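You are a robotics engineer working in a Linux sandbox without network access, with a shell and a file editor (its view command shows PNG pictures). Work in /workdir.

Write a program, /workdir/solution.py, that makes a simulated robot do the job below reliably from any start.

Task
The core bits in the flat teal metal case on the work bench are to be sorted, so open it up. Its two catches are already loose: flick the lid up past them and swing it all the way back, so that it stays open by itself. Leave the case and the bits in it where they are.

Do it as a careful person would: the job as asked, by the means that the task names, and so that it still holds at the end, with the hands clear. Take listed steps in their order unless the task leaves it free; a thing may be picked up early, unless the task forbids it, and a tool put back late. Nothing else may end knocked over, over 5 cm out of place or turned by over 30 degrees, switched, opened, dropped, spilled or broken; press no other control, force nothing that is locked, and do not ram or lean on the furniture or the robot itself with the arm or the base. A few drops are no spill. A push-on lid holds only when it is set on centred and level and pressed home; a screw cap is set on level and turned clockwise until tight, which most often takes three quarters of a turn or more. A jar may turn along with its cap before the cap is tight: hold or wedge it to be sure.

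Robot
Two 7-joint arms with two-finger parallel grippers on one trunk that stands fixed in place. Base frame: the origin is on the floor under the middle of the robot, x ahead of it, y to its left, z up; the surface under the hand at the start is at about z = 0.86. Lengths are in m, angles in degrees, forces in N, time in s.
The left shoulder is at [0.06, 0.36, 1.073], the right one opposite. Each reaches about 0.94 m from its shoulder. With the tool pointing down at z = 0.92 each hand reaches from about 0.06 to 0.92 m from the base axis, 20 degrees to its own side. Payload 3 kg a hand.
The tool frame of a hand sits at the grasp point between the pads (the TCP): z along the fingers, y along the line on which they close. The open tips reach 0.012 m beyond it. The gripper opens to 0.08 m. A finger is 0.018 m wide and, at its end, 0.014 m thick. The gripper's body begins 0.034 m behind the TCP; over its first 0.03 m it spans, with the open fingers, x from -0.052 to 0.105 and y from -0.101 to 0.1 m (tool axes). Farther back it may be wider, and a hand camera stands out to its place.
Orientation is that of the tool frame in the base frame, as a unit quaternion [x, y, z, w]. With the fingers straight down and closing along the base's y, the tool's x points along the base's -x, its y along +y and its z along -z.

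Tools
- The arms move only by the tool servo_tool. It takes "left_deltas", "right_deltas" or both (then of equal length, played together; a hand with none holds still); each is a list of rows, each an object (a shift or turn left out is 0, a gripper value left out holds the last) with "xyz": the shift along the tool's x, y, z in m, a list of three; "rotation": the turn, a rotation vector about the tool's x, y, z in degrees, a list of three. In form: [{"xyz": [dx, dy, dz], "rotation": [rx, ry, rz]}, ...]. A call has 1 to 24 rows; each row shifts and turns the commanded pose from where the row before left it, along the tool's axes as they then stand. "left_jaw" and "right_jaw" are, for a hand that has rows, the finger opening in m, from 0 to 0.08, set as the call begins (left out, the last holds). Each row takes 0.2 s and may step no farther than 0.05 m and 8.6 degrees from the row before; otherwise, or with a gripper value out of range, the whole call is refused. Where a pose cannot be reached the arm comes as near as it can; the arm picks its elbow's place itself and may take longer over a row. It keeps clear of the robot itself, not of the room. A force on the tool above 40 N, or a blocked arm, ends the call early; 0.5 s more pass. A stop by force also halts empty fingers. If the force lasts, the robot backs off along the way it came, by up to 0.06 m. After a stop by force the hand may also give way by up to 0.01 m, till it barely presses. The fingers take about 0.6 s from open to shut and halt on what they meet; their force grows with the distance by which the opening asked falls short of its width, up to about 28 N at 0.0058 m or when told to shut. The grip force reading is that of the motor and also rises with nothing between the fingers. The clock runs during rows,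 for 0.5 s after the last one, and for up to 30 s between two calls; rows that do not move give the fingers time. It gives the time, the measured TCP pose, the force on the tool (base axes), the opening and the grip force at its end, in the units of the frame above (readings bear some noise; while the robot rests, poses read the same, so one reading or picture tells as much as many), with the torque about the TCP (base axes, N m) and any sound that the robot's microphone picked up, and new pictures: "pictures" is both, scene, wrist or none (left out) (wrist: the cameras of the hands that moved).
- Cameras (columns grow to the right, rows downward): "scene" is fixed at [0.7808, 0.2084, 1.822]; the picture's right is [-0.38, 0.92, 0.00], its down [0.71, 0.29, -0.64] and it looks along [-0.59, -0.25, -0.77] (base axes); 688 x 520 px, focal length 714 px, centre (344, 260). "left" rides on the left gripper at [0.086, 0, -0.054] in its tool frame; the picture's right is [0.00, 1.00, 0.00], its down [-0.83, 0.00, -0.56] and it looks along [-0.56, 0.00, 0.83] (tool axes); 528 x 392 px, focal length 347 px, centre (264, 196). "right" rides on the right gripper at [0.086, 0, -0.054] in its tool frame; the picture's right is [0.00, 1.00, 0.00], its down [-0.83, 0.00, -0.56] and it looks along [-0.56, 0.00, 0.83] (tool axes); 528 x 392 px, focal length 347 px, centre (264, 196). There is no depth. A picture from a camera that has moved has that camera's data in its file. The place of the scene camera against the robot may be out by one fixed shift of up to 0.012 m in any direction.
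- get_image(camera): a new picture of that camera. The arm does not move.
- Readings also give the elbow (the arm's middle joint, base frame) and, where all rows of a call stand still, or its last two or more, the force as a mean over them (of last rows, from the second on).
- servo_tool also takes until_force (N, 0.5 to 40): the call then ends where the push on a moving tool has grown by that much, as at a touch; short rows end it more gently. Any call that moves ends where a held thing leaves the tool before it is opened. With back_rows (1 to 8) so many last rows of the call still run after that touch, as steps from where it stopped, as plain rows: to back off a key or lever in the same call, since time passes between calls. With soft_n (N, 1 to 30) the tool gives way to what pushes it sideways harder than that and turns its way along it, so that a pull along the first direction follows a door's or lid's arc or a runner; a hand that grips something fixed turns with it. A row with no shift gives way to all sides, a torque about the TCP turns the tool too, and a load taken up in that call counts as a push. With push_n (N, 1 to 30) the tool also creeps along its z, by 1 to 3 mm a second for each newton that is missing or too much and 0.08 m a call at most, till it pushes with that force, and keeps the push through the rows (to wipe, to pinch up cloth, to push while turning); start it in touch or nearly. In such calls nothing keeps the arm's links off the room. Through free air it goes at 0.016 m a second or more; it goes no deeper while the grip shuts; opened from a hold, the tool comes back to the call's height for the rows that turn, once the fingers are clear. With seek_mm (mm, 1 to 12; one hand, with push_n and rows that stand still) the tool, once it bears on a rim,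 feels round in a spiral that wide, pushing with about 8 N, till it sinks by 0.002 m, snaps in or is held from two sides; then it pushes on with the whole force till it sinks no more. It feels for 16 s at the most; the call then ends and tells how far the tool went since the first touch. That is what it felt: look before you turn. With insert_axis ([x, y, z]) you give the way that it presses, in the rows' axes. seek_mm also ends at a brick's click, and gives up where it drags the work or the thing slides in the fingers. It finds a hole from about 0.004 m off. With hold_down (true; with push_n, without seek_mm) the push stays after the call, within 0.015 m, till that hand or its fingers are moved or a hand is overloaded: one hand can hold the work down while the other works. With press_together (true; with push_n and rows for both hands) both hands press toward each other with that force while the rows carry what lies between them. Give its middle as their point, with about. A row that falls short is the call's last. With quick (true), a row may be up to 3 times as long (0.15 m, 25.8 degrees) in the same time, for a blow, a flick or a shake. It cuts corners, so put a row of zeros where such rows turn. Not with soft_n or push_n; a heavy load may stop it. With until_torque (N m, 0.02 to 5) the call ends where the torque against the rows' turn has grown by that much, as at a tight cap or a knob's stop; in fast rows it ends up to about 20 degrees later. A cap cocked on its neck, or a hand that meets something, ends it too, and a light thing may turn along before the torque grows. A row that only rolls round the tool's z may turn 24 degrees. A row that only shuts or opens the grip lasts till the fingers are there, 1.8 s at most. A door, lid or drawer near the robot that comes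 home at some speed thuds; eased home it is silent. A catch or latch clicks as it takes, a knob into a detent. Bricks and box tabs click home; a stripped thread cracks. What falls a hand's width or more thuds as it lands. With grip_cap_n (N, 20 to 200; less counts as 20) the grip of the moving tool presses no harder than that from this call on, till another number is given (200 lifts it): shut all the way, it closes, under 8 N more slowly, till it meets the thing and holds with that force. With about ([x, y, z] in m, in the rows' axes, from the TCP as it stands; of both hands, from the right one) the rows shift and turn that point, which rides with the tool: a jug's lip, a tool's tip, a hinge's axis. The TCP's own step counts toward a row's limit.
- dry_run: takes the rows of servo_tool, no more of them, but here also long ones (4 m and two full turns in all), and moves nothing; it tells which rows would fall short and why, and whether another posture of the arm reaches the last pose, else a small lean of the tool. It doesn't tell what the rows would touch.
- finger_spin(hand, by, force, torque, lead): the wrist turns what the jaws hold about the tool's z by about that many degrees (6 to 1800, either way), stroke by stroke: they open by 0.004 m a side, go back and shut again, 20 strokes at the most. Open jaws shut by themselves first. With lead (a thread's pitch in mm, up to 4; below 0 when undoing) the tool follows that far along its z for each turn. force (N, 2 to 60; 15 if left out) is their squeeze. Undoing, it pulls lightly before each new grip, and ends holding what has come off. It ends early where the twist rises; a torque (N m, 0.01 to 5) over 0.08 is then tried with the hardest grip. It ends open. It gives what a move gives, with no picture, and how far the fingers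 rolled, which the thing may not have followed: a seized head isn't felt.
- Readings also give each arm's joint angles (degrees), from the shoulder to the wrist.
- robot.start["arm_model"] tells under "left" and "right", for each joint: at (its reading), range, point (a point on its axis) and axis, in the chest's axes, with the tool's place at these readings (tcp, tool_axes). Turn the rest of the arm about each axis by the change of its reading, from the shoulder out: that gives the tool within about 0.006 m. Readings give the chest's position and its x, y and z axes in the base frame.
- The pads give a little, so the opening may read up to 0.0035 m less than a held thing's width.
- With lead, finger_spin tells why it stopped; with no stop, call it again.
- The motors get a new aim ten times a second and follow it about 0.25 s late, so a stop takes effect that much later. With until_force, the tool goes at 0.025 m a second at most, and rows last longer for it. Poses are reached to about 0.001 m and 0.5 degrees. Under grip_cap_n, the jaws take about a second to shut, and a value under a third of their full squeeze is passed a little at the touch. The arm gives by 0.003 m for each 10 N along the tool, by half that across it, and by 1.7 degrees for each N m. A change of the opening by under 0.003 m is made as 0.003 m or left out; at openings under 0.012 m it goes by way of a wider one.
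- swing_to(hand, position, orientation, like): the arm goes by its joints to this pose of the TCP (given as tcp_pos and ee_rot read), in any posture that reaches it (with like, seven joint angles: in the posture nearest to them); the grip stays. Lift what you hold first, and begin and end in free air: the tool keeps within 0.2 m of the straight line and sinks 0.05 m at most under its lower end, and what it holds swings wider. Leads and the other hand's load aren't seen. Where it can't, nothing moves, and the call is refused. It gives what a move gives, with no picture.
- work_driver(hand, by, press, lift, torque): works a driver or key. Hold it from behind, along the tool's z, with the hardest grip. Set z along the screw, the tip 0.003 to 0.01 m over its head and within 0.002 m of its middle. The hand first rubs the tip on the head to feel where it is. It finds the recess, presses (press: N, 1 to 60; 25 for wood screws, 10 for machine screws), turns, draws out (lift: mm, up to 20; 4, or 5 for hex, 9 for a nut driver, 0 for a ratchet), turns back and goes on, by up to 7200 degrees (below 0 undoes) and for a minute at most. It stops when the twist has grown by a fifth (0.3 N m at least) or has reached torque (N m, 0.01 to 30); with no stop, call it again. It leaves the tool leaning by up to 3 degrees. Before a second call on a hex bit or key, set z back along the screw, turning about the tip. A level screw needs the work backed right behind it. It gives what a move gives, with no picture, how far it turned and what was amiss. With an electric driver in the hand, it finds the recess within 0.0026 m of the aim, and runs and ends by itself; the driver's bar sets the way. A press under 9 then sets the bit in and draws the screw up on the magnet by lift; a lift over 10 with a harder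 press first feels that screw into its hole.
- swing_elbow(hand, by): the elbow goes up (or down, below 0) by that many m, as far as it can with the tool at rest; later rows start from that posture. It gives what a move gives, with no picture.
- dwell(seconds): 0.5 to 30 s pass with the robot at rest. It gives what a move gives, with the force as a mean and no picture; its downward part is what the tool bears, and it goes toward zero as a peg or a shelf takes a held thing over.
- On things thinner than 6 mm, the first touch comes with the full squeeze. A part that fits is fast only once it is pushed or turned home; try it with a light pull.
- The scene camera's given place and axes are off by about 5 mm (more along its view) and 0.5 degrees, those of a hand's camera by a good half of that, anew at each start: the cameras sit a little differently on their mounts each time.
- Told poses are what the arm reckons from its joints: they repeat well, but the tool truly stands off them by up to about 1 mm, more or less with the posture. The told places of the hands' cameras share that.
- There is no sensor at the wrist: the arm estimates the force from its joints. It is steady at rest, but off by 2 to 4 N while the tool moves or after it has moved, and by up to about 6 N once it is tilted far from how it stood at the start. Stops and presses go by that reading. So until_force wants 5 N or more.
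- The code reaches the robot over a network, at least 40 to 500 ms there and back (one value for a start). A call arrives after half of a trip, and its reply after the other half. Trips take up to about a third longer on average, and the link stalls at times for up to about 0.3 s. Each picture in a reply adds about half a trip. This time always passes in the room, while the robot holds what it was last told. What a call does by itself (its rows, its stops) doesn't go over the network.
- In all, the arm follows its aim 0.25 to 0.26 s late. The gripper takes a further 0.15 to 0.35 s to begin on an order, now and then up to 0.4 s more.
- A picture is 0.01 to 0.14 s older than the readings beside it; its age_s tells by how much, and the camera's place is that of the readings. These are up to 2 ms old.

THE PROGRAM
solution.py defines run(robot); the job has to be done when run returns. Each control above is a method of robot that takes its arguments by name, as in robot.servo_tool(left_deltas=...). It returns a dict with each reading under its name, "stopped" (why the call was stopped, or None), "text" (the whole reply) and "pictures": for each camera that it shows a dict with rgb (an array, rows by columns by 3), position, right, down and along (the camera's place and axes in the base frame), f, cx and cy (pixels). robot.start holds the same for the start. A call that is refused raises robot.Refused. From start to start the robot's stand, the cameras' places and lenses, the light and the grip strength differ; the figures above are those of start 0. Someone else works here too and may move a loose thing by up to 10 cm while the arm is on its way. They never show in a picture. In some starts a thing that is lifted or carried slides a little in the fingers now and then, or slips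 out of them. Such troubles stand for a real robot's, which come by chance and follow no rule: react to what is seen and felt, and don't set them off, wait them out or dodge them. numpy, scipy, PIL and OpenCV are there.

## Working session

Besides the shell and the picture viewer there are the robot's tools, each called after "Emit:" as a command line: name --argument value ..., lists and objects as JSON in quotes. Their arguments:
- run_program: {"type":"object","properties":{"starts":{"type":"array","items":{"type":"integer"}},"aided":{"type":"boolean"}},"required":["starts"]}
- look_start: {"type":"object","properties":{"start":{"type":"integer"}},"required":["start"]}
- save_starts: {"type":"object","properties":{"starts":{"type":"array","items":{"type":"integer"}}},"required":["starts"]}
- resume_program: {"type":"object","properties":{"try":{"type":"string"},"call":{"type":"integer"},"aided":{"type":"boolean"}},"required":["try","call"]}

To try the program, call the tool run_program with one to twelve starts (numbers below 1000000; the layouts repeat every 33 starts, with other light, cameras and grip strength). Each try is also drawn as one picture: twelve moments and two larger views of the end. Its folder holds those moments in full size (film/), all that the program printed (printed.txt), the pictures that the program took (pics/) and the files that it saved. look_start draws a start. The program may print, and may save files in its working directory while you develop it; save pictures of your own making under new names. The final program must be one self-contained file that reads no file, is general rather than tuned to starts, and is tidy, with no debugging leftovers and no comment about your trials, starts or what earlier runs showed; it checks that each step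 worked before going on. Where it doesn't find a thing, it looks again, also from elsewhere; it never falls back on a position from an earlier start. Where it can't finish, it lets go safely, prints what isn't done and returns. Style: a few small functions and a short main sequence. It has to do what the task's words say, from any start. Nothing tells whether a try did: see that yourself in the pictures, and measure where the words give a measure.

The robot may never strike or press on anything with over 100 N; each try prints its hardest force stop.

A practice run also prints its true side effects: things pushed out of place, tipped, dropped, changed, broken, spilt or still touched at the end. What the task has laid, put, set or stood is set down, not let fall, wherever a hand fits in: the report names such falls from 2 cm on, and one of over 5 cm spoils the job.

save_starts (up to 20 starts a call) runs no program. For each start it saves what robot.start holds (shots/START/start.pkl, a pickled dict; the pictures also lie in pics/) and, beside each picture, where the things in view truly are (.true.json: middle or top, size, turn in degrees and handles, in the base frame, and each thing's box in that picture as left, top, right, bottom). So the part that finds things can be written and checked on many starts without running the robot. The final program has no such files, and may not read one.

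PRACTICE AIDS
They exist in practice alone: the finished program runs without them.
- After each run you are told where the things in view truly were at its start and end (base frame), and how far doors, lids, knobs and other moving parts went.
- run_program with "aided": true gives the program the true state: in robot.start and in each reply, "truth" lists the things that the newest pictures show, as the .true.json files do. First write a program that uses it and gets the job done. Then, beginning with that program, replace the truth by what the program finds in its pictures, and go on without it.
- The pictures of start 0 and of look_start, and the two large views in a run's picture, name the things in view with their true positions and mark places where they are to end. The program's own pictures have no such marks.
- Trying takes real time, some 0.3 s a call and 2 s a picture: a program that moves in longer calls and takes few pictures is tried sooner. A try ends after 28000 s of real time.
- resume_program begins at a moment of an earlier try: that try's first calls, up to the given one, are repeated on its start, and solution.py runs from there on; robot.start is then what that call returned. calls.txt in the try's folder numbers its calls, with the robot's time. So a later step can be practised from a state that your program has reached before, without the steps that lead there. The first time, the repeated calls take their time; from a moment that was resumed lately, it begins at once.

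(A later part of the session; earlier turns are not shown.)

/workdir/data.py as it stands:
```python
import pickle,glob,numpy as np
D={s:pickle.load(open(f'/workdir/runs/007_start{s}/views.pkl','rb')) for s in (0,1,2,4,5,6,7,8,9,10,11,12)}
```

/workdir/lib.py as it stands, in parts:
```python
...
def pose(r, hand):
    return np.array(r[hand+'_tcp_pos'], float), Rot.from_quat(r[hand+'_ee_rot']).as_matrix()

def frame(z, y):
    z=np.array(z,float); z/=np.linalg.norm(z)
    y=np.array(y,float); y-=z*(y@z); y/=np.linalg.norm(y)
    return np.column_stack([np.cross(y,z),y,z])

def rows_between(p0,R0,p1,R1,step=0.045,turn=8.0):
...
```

View /workdir/pics/z.png

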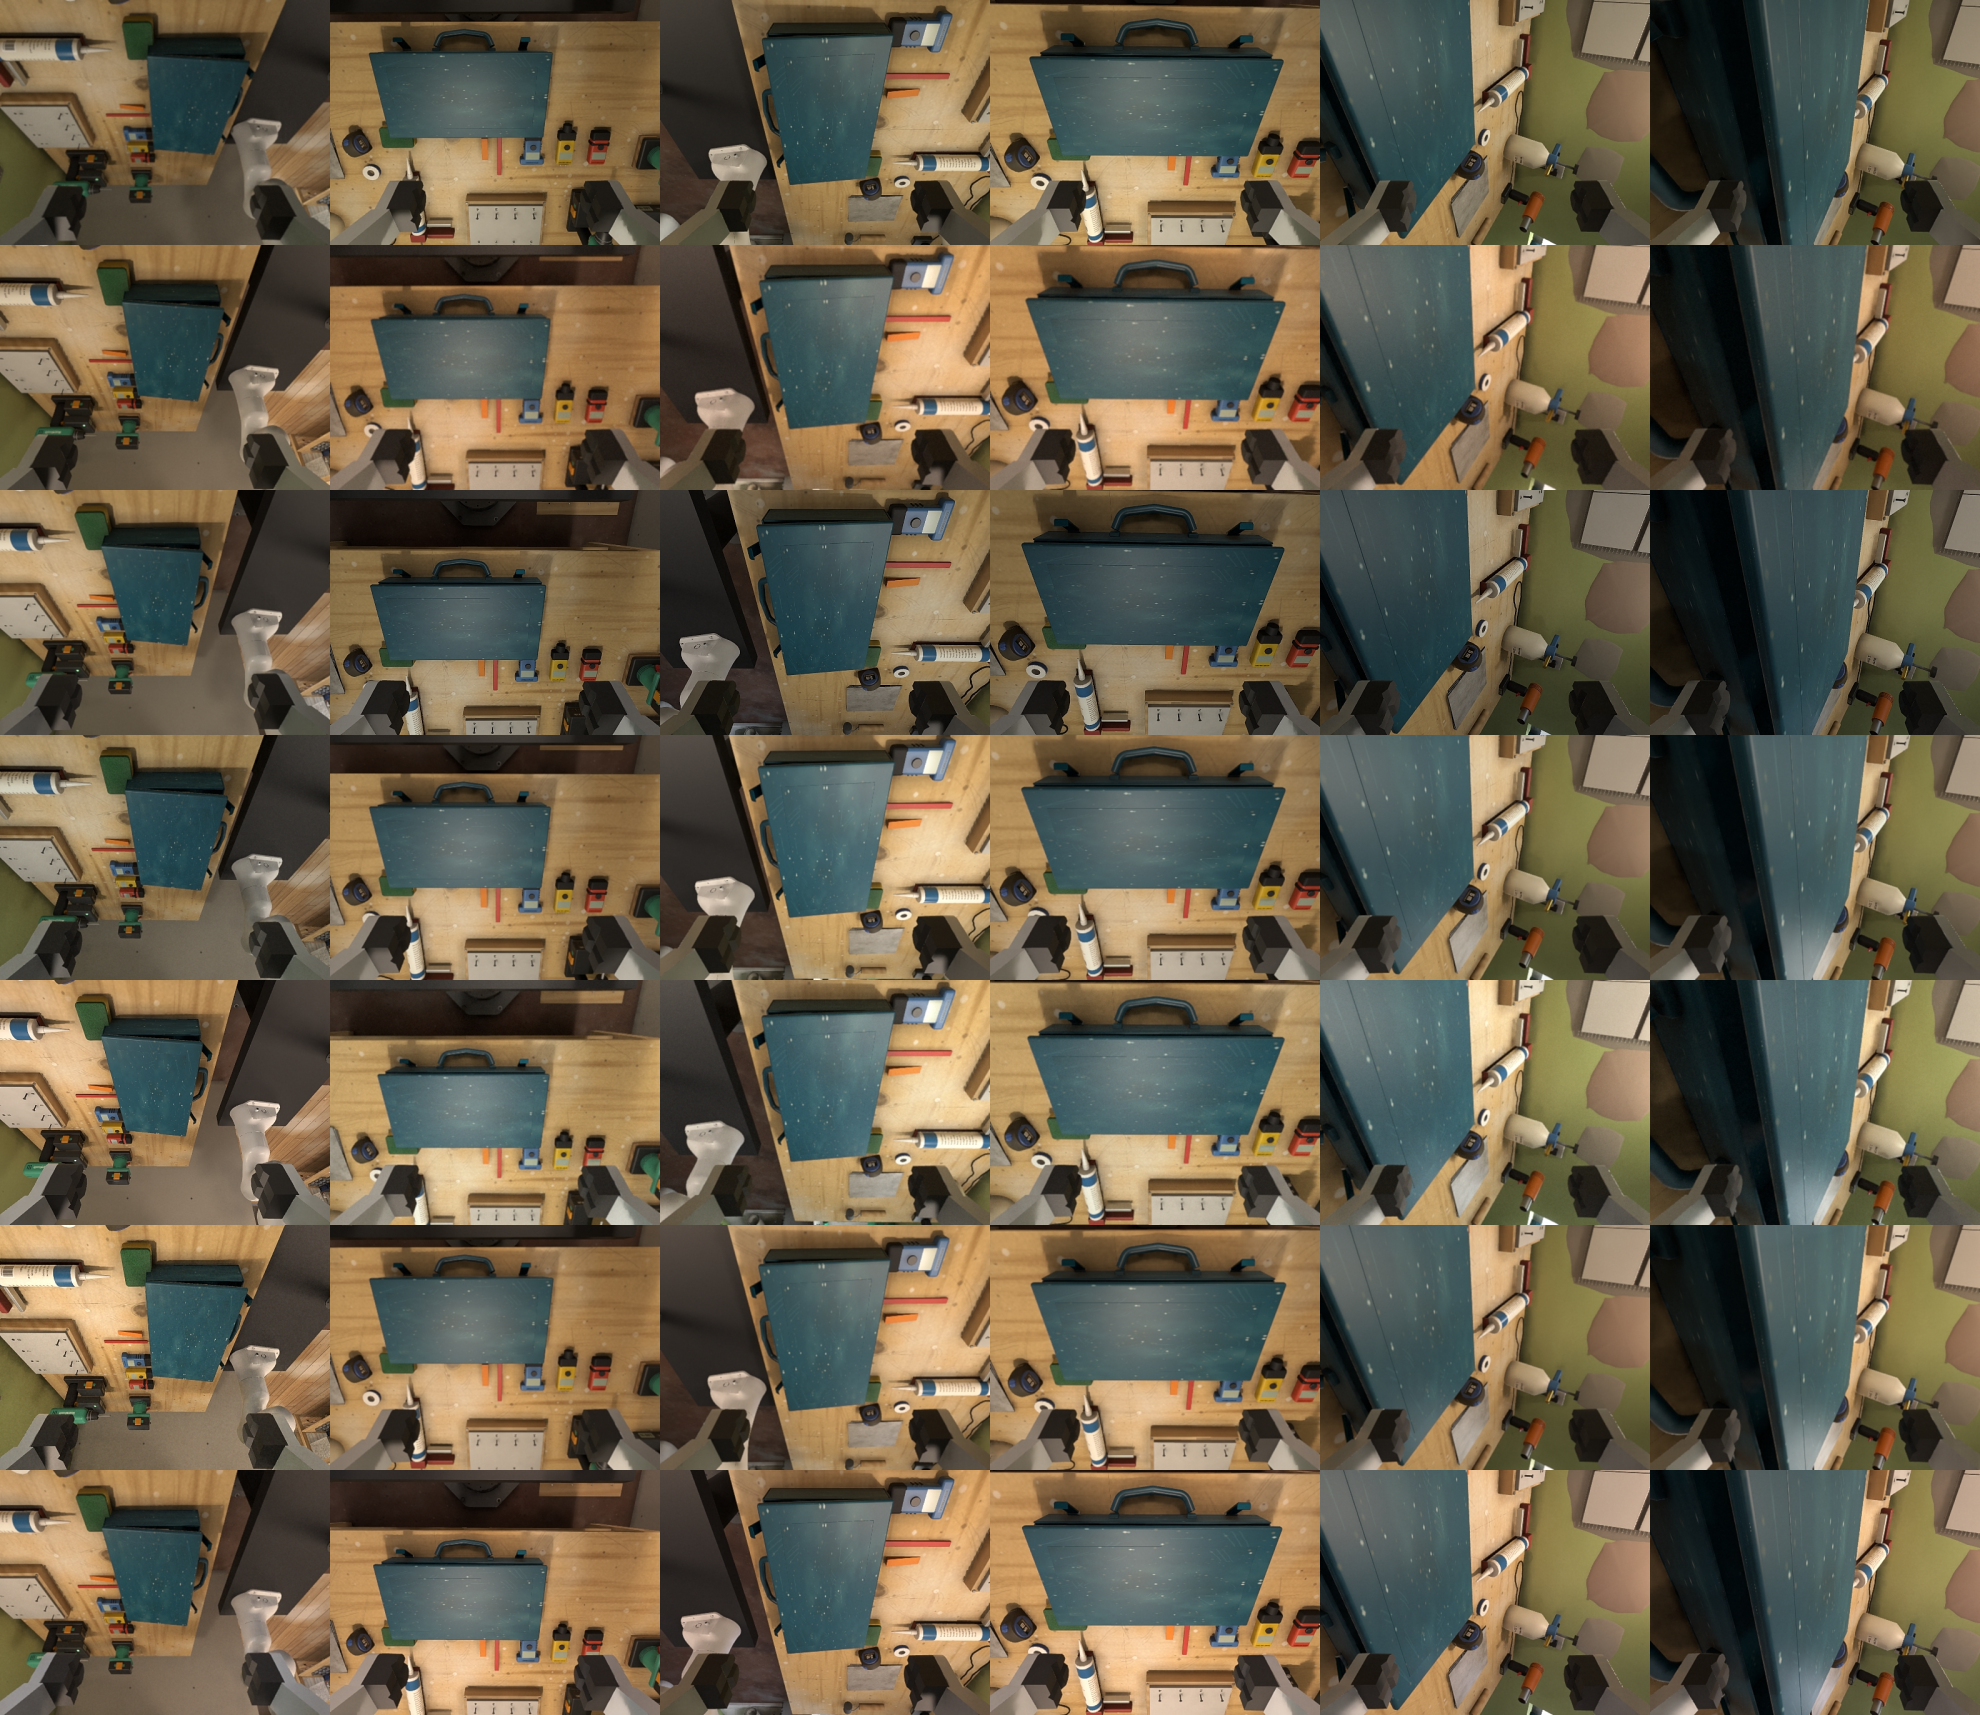

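```bash
cd /workdir; cat > vis.py <<'E'
import itertools
import cv2
import numpy as np
from scipy.ndimage import map_coordinates
from scipy.optimize import least_squares
from scipy.spatial.transform import Rotation

BODY = (np.array([-0.220, -0.205, -0.064]), np.array([0.0, 0.205, 0.0]), 0.002)
LID = (np.array([-0.222, -0.207, 0.0]), np.array([0.0, 0.207, 0.012]), 0.005)
HINGE_Z = 0.924
MOUNT_SIGMA = np.array([0.003]*3 + [0.005]*3 + [0.005])

def turn(axis, degrees):
    return Rotation.from_euler(axis, degrees, degrees=True).as_matrix()

def part_axes(case):
    body = turn('z', case[3])
    return body, body @ turn('y', case[4])

class View:
    def __init__(self, picture, hand):
        self.hand = hand
        self.eye = np.array(picture['position'], float)
        self.axes = Rotation.from_matrix(np.column_stack([picture[k] for k in ('right', 'down', 'along')])).as_matrix()
        self.f = picture['f']
        self.centre = np.array([picture['cx'], picture['cy']]) - 0.5
        rgb = cv2.GaussianBlur(picture['rgb'].astype(np.float32), (0, 0), 1.0)
        self.rgb=rgb
        self.warm = rgb[..., 0] - rgb[..., 2]
        self.hue = self.warm / (rgb[..., 0] + rgb[..., 2] + 10)

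    def project(self, points, mount=np.zeros(7)):
        p = ((points - self.eye) @ self.axes - mount[:3]) @ Rotation.from_rotvec(mount[3:6]).as_matrix()
        return self.centre + self.f * (1 + mount[6]) * p[:, :2] / np.maximum(p[:, 2:], 1e-3)

def box_outline(box, eye):
    low, high, radius = box
    points, outward = [], []
    for along in range(3):
        a, b = (along + 1) % 3, (along + 2) % 3
        for sa, sb in itertools.product((-1, 1), repeat=2):
            corner = np.zeros(3)
            corner[a] = high[a] - radius if sa > 0 else low[a] + radius
            corner[b] = high[b] - radius if sb > 0 else low[b] + radius
            da, db = sa * (eye[a] - corner[a]), sb * (eye[b] - corner[b])
            if da * db >= 0:
                continue
            out = np.zeros(3)
            out[a], out[b] = sa * abs(db), sb * abs(da)
            out /= np.linalg.norm(out)
            for t in np.arange(low[along] + 0.01, high[along] - 0.008, 0.005):
                points.append(corner + radius * out + t * np.eye(3)[along])
                outward.append(out)
    return np.array(points), np.array(outward)

def hits_box(box, eye, points):
    with np.errstate(divide='ignore', invalid='ignore'):
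        t = (np.array(box[:2])[:, None] - eye) / (points - eye)
    return t.min(0).max(1) < t.max(0).min(1)

def outline(view, case, mount):
    axes = part_axes(case)
    res = []
    for part, box in enumerate((BODY, LID)):
        local, out = box_outline(box, (view.eye - case[:3]) @ axes[part])
        world = local @ axes[part].T
        other = axes[1 - part]
        free = ~hits_box((LID, BODY)[part], (view.eye - case[:3]) @ other, (world+0.002*out@axes[part].T) @ other)
        px = view.project(case[:3] + world, mount)
        tang = np.cross(out, local-(view.eye - case[:3]) @ axes[part])
        edge = np.eye(3)[np.argmin(np.abs(out),axis=1)]
        t2 = view.project(case[:3] + world + 0.001*edge @ axes[part].T, mount) - px
        o2 = view.project(case[:3] + world + 0.001*out @ axes[part].T, mount) - px
        n = np.column_stack([t2[:,1],-t2[:,0]]); n*=np.sign((n*o2).sum(1))[:,None]; n/=np.linalg.norm(n,axis=1)[:,None]+1e-12
        h, w = view.warm.shape
        free &= (px > 4).all(1) & (px < [w - 5, h - 5]).all(1)
        res.append((local[free], np.full(free.sum(), part), px[free], n[free]))
    return [np.concatenate(x) for x in zip(*res)]

def sample(image, px):
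    return map_coordinates(image, [px[..., 1], px[..., 0]], order=1, mode='nearest')

def find_edges(view, px, normal, reach):
    s = np.arange(-reach - 1, reach + 1.01, 0.5)
    line = px[:, None] + s[:, None] * normal[:, None]
    rise = sample(view.warm, line + normal[:, None]) - sample(view.warm, line - normal[:, None])
    inner, outer = sample(view.hue, line - 3 * normal[:, None]), sample(view.hue, line + 3 * normal[:, None])
    ok = (outer > 0.15) & (outer - inner > 0.15) & (inner<0.2)
    k = np.argmax(np.where(ok, rise, 0)[:, 2:-2], axis=1) + 2
    i = np.arange(len(px))
    a, b, c = rise[i, k - 2], rise[i, k], rise[i, k + 2]
    good = ok[i, k] & (b > 6) & (b >= a) & (b >= c)
    shift = s[k] + 0.5 * (a - c) / np.minimum(a - 2 * b + c, -1e-6)
    return px + shift[:, None] * normal, good

def fit(views, case, reaches=(14, 8, 4, 3),sig=MOUNT_SIGMA):
    x = np.r_[case, np.zeros(14)]
    mount = lambda x, v: x[5:12] if v.hand == 'left' else x[12:]
    for reach in reaches:
        M = []
        for v in views:
            local, part, px, n = outline(v, x[:5], mount(x, v))
            seen, good = find_edges(v, px, n, reach)
            M.append((v, local[good], part[good], seen[good], n[good], len(px)))
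        def errs(x):
            axes = np.array(part_axes(x[:5]))
            return [((v.project(x[:3] + np.einsum('nij,nj->ni', axes[part], local), mount(x, v)) - seen) * n).sum(1) for v, local, part, seen, n, _ in M]
        def res(x):
            e = np.concatenate(errs(x)); c = reach / 4
            e = np.sign(e) * c * np.sqrt(np.log1p((e / c) ** 2))
            return np.r_[e / 2, x[5:] / np.tile(sig, 2)]
        x = least_squares(res, x, x_scale=np.r_[[0.003] * 3, 0.5, 0.5, np.tile(sig, 2)],max_nfev=15).x
    return x, M, errs(x)
E
cat > t1.py <<'E'
from vis import *
from data import D
import sys,time
np.set_printoptions(precision=2,suppress=True,linewidth=200)
ims=[]
for s,V in D.items():
    piv=[t for v in V for t in v['truth'] if t['name']=='drill bit case lid'][0]['pivot']
    tr=np.r_[piv,0,6.2]
    views=[View(v,v['hand']) for v in V[:6]]
    t=time.time();x,M,E=fit(views,tr)
    print(s,(x[:5]-tr)*[1e3,1e3,1e3,1,1],x[5:12]*1e3,x[12:]*1e3,np.array([(abs(e)<1.5).sum()/m[5] for e,m in zip(E,M)]),np.array([np.median(abs(e)) for e in E]),round(time.time()-t,1))
    if s in (2,):
        for m,e in zip(M,E):
            im=cv2.resize(m[0].rgb.astype(np.uint8),None,fx=1.25,fy=1.25)
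            for p,n,d in zip(m[3],m[4],e):
                cv2.line(im,tuple((p*1.25).astype(int)),tuple(((p+n*d*10)*1.25).astype(int)),(255,0,0),1)
            ims.append(im)
cv2.imwrite('pics/z.png',np.vstack([np.hstack(ims[:3]),np.hstack(ims[3:])])[:,:,::-1])
E
python3 t1.py
```

```text
0 [ 0.06 -0.89  0.25 -0.09  0.11] [-3.97  1.82 -5.09  5.19 -0.4   2.43 -3.38] [ 0.07  0.78 -2.03 -5.43 -0.78  2.06 -3.49] [0.79 0.84 0.66 0.83 0.76 0.53] [0.12 0.23 0.16 0.15 0.17 0.11] 0.3
1 [ 0.73 -0.22  0.3  -0.07  0.02] [ 1.25  0.49 -2.03  0.97 -0.22 -3.55  0.85] [ 1.89 -0.57  0.47 -1.43  2.97  2.49  0.53] [0.83 0.9  0.74 0.9  0.74 0.77] [0.13 0.15 0.17 0.17 0.07 0.18] 0.3
2 [ 0.16 -0.09 -0.43  0.04  0.13] [-0.1  -1.17 -0.47 -3.   -4.12 -2.19  1.32] [ 1.61 -0.36 -1.26 -0.83  6.06 -0.46 -2.08] [0.87 0.82 0.68 0.84 0.74 0.52] [0.13 0.29 0.17 0.26 0.13 0.2 ] 0.4
4 [-0.86 -0.66  2.07 -0.14  0.2 ] [ 1.81 -0.06  0.42  1.25  1.65 -4.25  2.35] [ 0.35  3.03 -0.55 -4.51 -0.25  2.27 -0.7 ] [0.83 0.84 0.76 0.83 0.7  0.55] [0.14 0.14 0.28 0.15 0.12 0.11] 0.3
5 [-0.01 -0.26 -0.77  0.04  0.16] [-0.46  1.95  2.74 -4.71 -1.16 -0.87  3.99] [-1.85 -0.13 -0.28 -1.12 -1.31 -1.53 -0.51] [0.84 0.81 0.69 0.83 0.74 0.57] [0.09 0.16 0.12 0.17 0.14 0.17] 0.3
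6 [ 0.01 -0.8  -0.02 -0.12  0.24] [ 1.58  0.12 -5.51 -0.8  -1.    1.23 -2.29] [ 1.1  -0.66 -0.09  0.22  0.63  1.94 -0.13] [0.78 0.85 0.66 0.83 0.78 0.58] [0.08 0.32 0.15 0.09 0.18 0.12] 0.3
7 [-0.41 -1.97  0.81 -0.12  0.08] [-1.22 -0.75 -5.07 -6.1  -6.9  -0.43 -2.4 ] [-0.08  0.49 -1.8  -0.76  3.39 -1.39 -2.48] [0.85 0.83 0.74 0.83 0.69 0.6 ] [0.12 0.23 0.2  0.15 0.45 0.21] 0.3
8 [-0.5  -1.87 -0.16 -0.04  0.2 ] [ 1.   -1.04  0.72 -3.63 -2.64  2.86  1.27] [-0.8  -0.94 -1.95 -1.35 -1.63 -0.11 -3.16] [0.82 0.84 0.68 0.83 0.7  0.59] [0.1  0.24 0.12 0.14 0.18 0.1 ] 0.3
9 [ 0.63  2.11 -0.65  0.14  0.14] [-2.19 -0.   -3.87  3.   -0.86  1.63 -1.58] [ 1.54 -0.81  0.66  1.03  4.01 -0.24  0.92] [0.8  0.85 0.66 0.85 0.76 0.58] [0.1  0.3  0.17 0.18 0.33 0.15] 0.3
10 [-0.58  0.36  0.35 -0.04  0.16] [ 2.25  0.01 -0.75 -0.37 -3.75 -3.67  1.5 ] [ 0.74  0.54 -3.24 -1.44 -0.1   1.35 -4.87] [0.83 0.85 0.65 0.83 0.75 0.62] [0.12 0.13 0.14 0.13 0.09 0.16] 0.3
11 [ 1.14 -0.81  0.13 -0.17 -0.32] [-0.15 -3.74  0.07 -8.68 -4.46 -1.08  1.19] [ 2.7   2.5  -1.89 -6.57  4.02  2.01 -2.96] [0.87 0.83 0.66 0.85 0.76 0.6 ] [0.12 0.33 0.08 0.16 0.22 0.14] 0.4
12 [ 0.8   0.84  0.27 -0.14  0.11] [ 1.65 -2.07  1.49 -1.24  5.38  0.51 -1.49] [ 1.72  2.59 -1.74 -5.7   3.49  1.94 -2.82] [0.74 0.84 0.66 0.83 0.74 0.62] [0.08 0.25 0.14 0.13 0.13 0.17] 0.3
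```

View /workdir/pics/z.png

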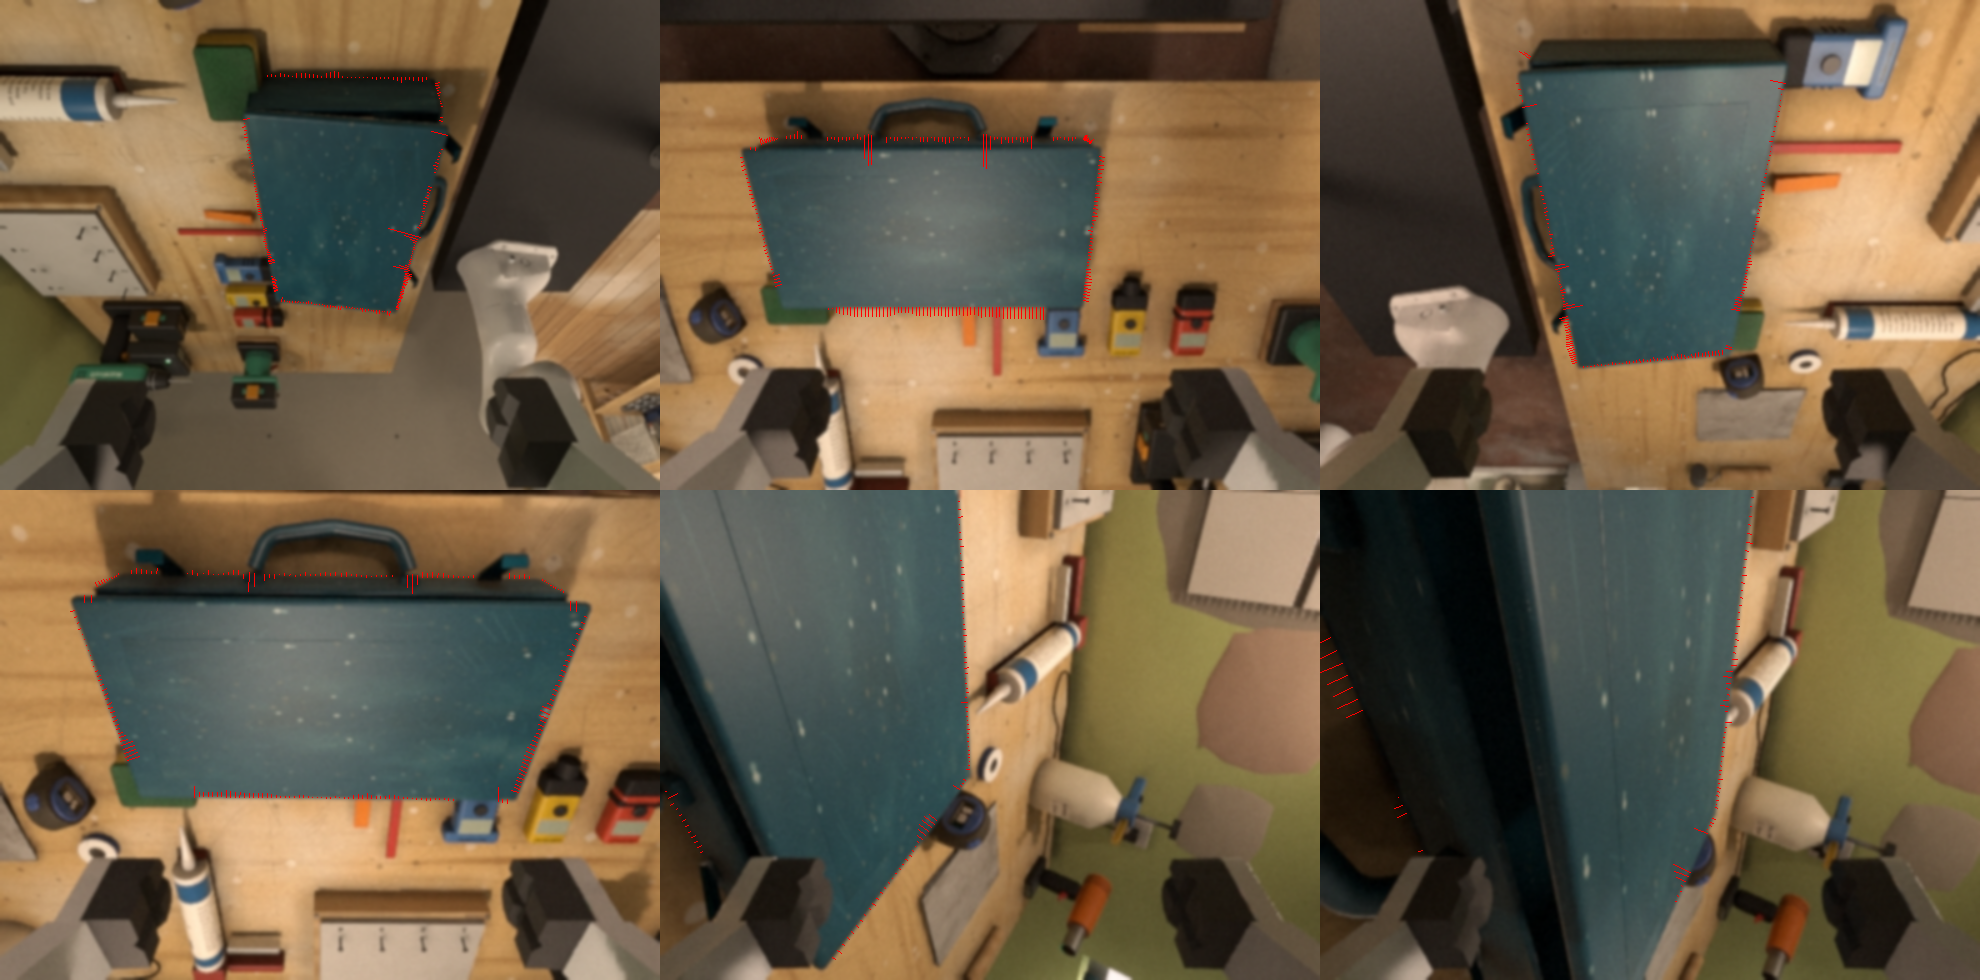

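```bash
cd /workdir; cat > t2.py <<'E'
import vis
from vis import *
from data import D
np.set_printoptions(precision=2,suppress=True,linewidth=200)
VV={s:[View(v,v['hand']) for v in V[:6]] for s,V in D.items()}
TR={s:np.r_[[t for v in V for t in v['truth'] if t['name']=='drill bit case lid'][0]['pivot'],0,6.2] for s,V in D.items()}
def edge(c): return c[:3]+part_axes(c)[1]@[-0.222,0,0]
def ev(sub,sig=MOUNT_SIGMA):
    R=[];md=[]
    for s in D:
        x,M,E=fit([VV[s][i] for i in sub],TR[s]+[0.003,-0.003,0.002,0.5,0.5],sig=sig)
        R.append(np.r_[(edge(x)-edge(TR[s]))*1e3,(x[:5]-TR[s])*[1e3,1e3,1e3,1,1]]); md.append(np.mean(np.minimum(abs(np.concatenate(E)),1)))
    R=np.array(R); print(sub,'mean',R.mean(0),'sd',R.std(0),'max',abs(R).max(0)[:3],round(np.mean(md),4))
nof=np.r_[MOUNT_SIGMA[:6],1e-5]
for sub in ([0,1,2,3,4,5],[0,1,3,4,5],[0,1,3,4],[0,1,2,3,4],[0,3],[0,1,3],[0,1,4],[0,1,2,4]): ev(sub,nof)
for l,w,b,r in ((0.222,0.207,0,0.005),(0.222,0.207,0.001,0.005),(0.222,0.207,0.002,0.005),(0.223,0.207,0,0.005),(0.221,0.207,0,0.005),(0.222,0.206,0,0.005),(0.222,0.208,0,0.005),(0.222,0.207,0,0.004),(0.222,0.207,0,0.006)):
    vis.LID=(np.array([-l,-w,0]),np.array([b,w,0.012]),r); print(l,w,b,r,end=' '); ev([0,1,2,3,4,5],nof)
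E
python3 t2.py
```

```text
[0, 1, 2, 3, 4, 5] mean [ 0.14 -0.12  0.56  0.1  -0.35  0.17 -0.06  0.1 ] sd [0.55 0.92 0.93 0.59 1.07 0.72 0.09 0.14] max [1.07 1.67 3.1 ] 0.2268
[0, 1, 3, 4, 5] mean [ 0.19  0.16  0.61  0.14 -0.22  0.21 -0.1   0.11] sd [0.85 1.24 1.42 0.87 1.46 1.36 0.1  0.15] max [1.43 2.06 2.99] 0.2178
[0, 1, 3, 4] mean [ 0.22 -0.23  0.29  0.17 -0.45 -0.1  -0.06  0.1 ] sd [0.87 1.21 1.4  0.89 1.42 1.37 0.11 0.14] max [1.4  2.52 2.49] 0.2104
[0, 1, 2, 3, 4] mean [ 0.05 -0.37  0.31  0.02 -0.45  0.01 -0.02  0.08] sd [0.53 0.96 1.02 0.57 1.08 0.73 0.1  0.14] max [0.92 1.94 3.08] 0.2135
[0, 3] mean [ 0.97  1.03 -0.82  0.9   0.71 -1.44 -0.08  0.16] sd [2.34 1.34 1.73 2.39 1.51 1.6  0.1  0.16] max [4.59 2.97 4.66] 0.1679
[0, 1, 3] mean [ 0.33  0.69  0.14  0.27  0.53 -0.39 -0.04  0.14] sd [1.89 1.29 1.86 1.93 1.58 1.83 0.13 0.15] max [4.29 2.57 4.43] 0.2137
[0, 1, 4] mean [ 0.15 -0.76 -0.85  0.13 -0.97 -0.96 -0.05  0.03] sd [0.93 1.14 1.49 0.95 1.29 1.33 0.1  0.14] max [1.73 2.77 2.43] 0.1965
[0, 1, 2, 4] mean [-0.17 -0.56 -0.18 -0.17 -0.52 -0.17  0.01 -0.  ] sd [0.53 0.88 1.13 0.57 0.89 0.79 0.08 0.16] max [0.86 1.99 3.06] 0.2004
0.222 0.207 0 0.005 [0, 1, 2, 3, 4, 5] mean [ 0.14 -0.12  0.56  0.1  -0.35  0.17 -0.06  0.1 ] sd [0.55 0.92 0.93 0.59 1.07 0.72 0.09 0.14] max [1.07 1.67 3.1 ] 0.2268
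0.222 0.207 0.001 0.005 [0, 1, 2, 3, 4, 5] mean [-0.2  -0.06  0.79 -0.31 -0.19 -0.17 -0.03  0.25] sd [0.52 0.88 1.03 0.56 0.99 0.72 0.09 0.17] max [0.9  1.59 3.5 ] 0.2875
0.222 0.207 0.002 0.005 [0, 1, 2, 3, 4, 5] mean [-0.55  0.02  0.97 -0.73 -0.04 -0.57 -0.02  0.4 ] sd [0.53 0.83 1.15 0.58 0.9  0.72 0.08 0.19] max [1.24 1.48 3.98] 0.3827
0.223 0.207 0 0.005 [0, 1, 2, 3, 4, 5] mean [ 0.34 -0.4   0.    0.29 -0.62 -0.41 -0.06  0.11] sd [0.54 0.9  0.96 0.58 1.04 0.7  0.09 0.15] max [1.16 1.94 2.52] 0.2493
0.221 0.207 0 0.005 [0, 1, 2, 3, 4, 5] mean [-0.02  0.16  1.09 -0.07 -0.09  0.66 -0.07  0.11] sd [0.59 0.94 0.89 0.63 1.11 0.76 0.1  0.15] max [1.06 1.81 3.61] 0.2653
0.222 0.206 0 0.005 [0, 1, 2, 3, 4, 5] mean [ 0.56  0.2   2.04  0.35 -0.04  0.18 -0.06  0.48] sd [0.6  1.   0.96 0.63 1.09 0.69 0.07 0.17] max [1.29 1.92 4.43] 0.2913
0.222 0.208 0 0.005 [0, 1, 2, 3, 4, 5] mean [-0.25 -0.4  -0.92 -0.15 -0.56  0.03 -0.04 -0.25] sd [0.54 0.9  0.9  0.57 1.07 0.74 0.09 0.13] max [1.06 1.92 2.19] 0.2277
0.222 0.207 0 0.004 [0, 1, 2, 3, 4, 5] mean [-0.03 -0.17 -0.03 -0.04 -0.36 -0.19 -0.05  0.04] sd [0.54 0.9  0.94 0.58 1.06 0.73 0.09 0.15] max [0.88 1.71 2.52] 0.2335
0.222 0.207 0 0.006 [0, 1, 2, 3, 4, 5] mean [ 0.32 -0.08  1.17  0.24 -0.33  0.53 -0.07  0.17] sd [0.57 0.93 0.9  0.61 1.08 0.72 0.09 0.14] max [1.27 1.63 3.66] 0.2318
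```

```bash
cd /workdir; cat > ex.py <<'E'

def run(robot):
    np.set_printoptions(precision=1,suppress=True)
    p,R=pose(robot.start,'left'); rng=np.random.default_rng(0)
    base=np.array([0.4,0.2,1.25]); out=[]
    for i in range(16):
        q=base+rng.uniform(-0.05,0.05,3); Q=frame([0,0,-1],[0,1,0])@Rot.from_rotvec(rng.uniform(-0.3,0.3,3)).as_matrix()
        r=robot.servo_tool(left_deltas=rows_between(p,R,q,Q)+([{}]*3 if i>=8 else []))
        p,R=q,Q; m,M=pose(r,'left'); print((m-q)*1e3,np.degrees(Rot.from_matrix(Q.T@M).as_rotvec()))
    print(robot.dry_run(left_deltas=[{'xyz':[-0.9,0,0]}]))
    print(robot.dry_run(left_deltas=[{'xyz':[-0.05,0,0]}]))
E
cat lib.py ex.py > solution.py
```

```text
(no output)
```

Emit:
run_program --starts '[1]'

```text
start 1: the program ran to its end; ended at 27 s after 18 calls; force stops 0; side effects: none; picture: runs/008_start1/film.png
truly, at the start (base frame, m): drill bit case lid middle [0.48, 0.0, 0.942], turned to 6.2 degrees (shut 0.0, open 105.0)
truly, at the end (base frame, m): drill bit case lid middle [0.48, 0.0, 0.942], turned to 6.2 degrees (shut 0.0, open 105.0); drill bit case left catch middle [0.351, 0.148, 0.907], turned to 25.0 degrees (shut 0.0, open 80.0); damp meter button middle [0.642, 0.29, 0.891], slid to -0.0 (shut 0.0, open 0.003); stud finder button middle [0.642, 0.19, 0.891], slid to -0.0 (shut 0.0, open 0.003); damp meter middle [0.646, 0.29, 0.874], turned -90.0 degrees; laser measure button middle [0.642, 0.39, 0.891], slid to -0.0 (shut 0.0, open 0.003); stud finder middle [0.65, 0.19, 0.874], turned -90.0 degrees; drill bit case middle [0.48, 0.0, 0.892], turned -90.0 degrees; laser measure middle [0.65, 0.39, 0.874], turned -90.0 degrees; battery release catch middle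 [0.67, 0.53, 0.996], turned to -0.0 degrees (shut 0.0, open 12.0); carpenter's pencil middle [0.68, 0.09, 0.863], turned -180.0 degrees; levelling wedge middle [0.66, 0.045, 0.868], turned -180.0 degrees; battery pack middle [0.67, 0.57, 0.994], turned -90.0 degrees
truly, parts that move: drill bit case lid turns from 0 (shut) to 105 (open) degrees: 6.2 at the start, 6.2 to 6.2 on the way, 6.2 at the end; drill bit case left catch turns from 0 (shut) to 80 (open) degrees: 25 at the start, 25 to 25 on the way, 25 at the end; stud finder button slides from 0 (shut) to 3 (open) mm: -0 at the start, -0 to -0 on the way, -0 at the end; damp meter button slides from 0 (shut) to 3 (open) mm: -0 at the start, -0 to -0 on the way, -0 at the end; laser measure button slides from 0 (shut) to 3 (open) mm: -0 at the start, -0 to -0 on the way, -0 at the end; drill bit case right catch turns from 0 (shut) to 80 (open) degrees: 25 at the start, 25 to 25 on the way, 25 at the end; battery release catch turns from 0 (shut) to 12 (open) degrees: -0 at the start, -0 to -0 on the way, -0 at the end
[-0.4 -0.3  0.3] [-0.  -0.   0.1]
[-0.2 -0.3  0.1] [ 0.2 -0.1 -0.2]
[-0.  -0.1  0.5] [ 0.2  0.2 -0. ]
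[ 0.   0.2 -0.1] [ 0.1  0.2 -0.1]
[-0.4 -0.5  0.4] [-0.2  0.1 -0. ]
[-0.9 -0.3 -0. ] [ 0.1  0.  -0. ]
[-0.3 -0.5  0.2] [ 0.2 -0.3 -0.1]
[-0.7  0.3  0.8] [-0.1  0.2 -0.1]
[ 0.3 -0.3  0.7] [-0.   0.2 -0.2]
[-0.1 -0.2 -0. ] [0.  0.2 0.1]
[ 0.2 -0.2  0.1] [0.3 0.3 0. ]
[0.1 0.3 0.5] [ 0.1 -0.1 -0.1]
[-0.5 -0.6  0. ] [-0.1  0.1  0.2]
[ 0.  -0.3 -0.7] [-0.1  0.2  0.2]
[-0.3 -0.4 -0.3] [-0.1  0.2  0.2]
[-0.   0.  -0.1] [-0.   0.   0.1]
{'stopped': None, 'text': 'left hand would fall short: row 1 (row 1: the arm is stretched; short by 0.587 m and 0.0 degrees; no clear posture reaches the last pose from here)', 'left hand would fall short': 'row 1 (row 1: the arm is stretched; short by 0.587 m and 0.0 degrees; no clear posture reaches the last pose from here)', 'pictures': {}}
{'stopped': None, 'text': 'every row is in reach', 'every row is in reach': '', 'pictures': {}}
```

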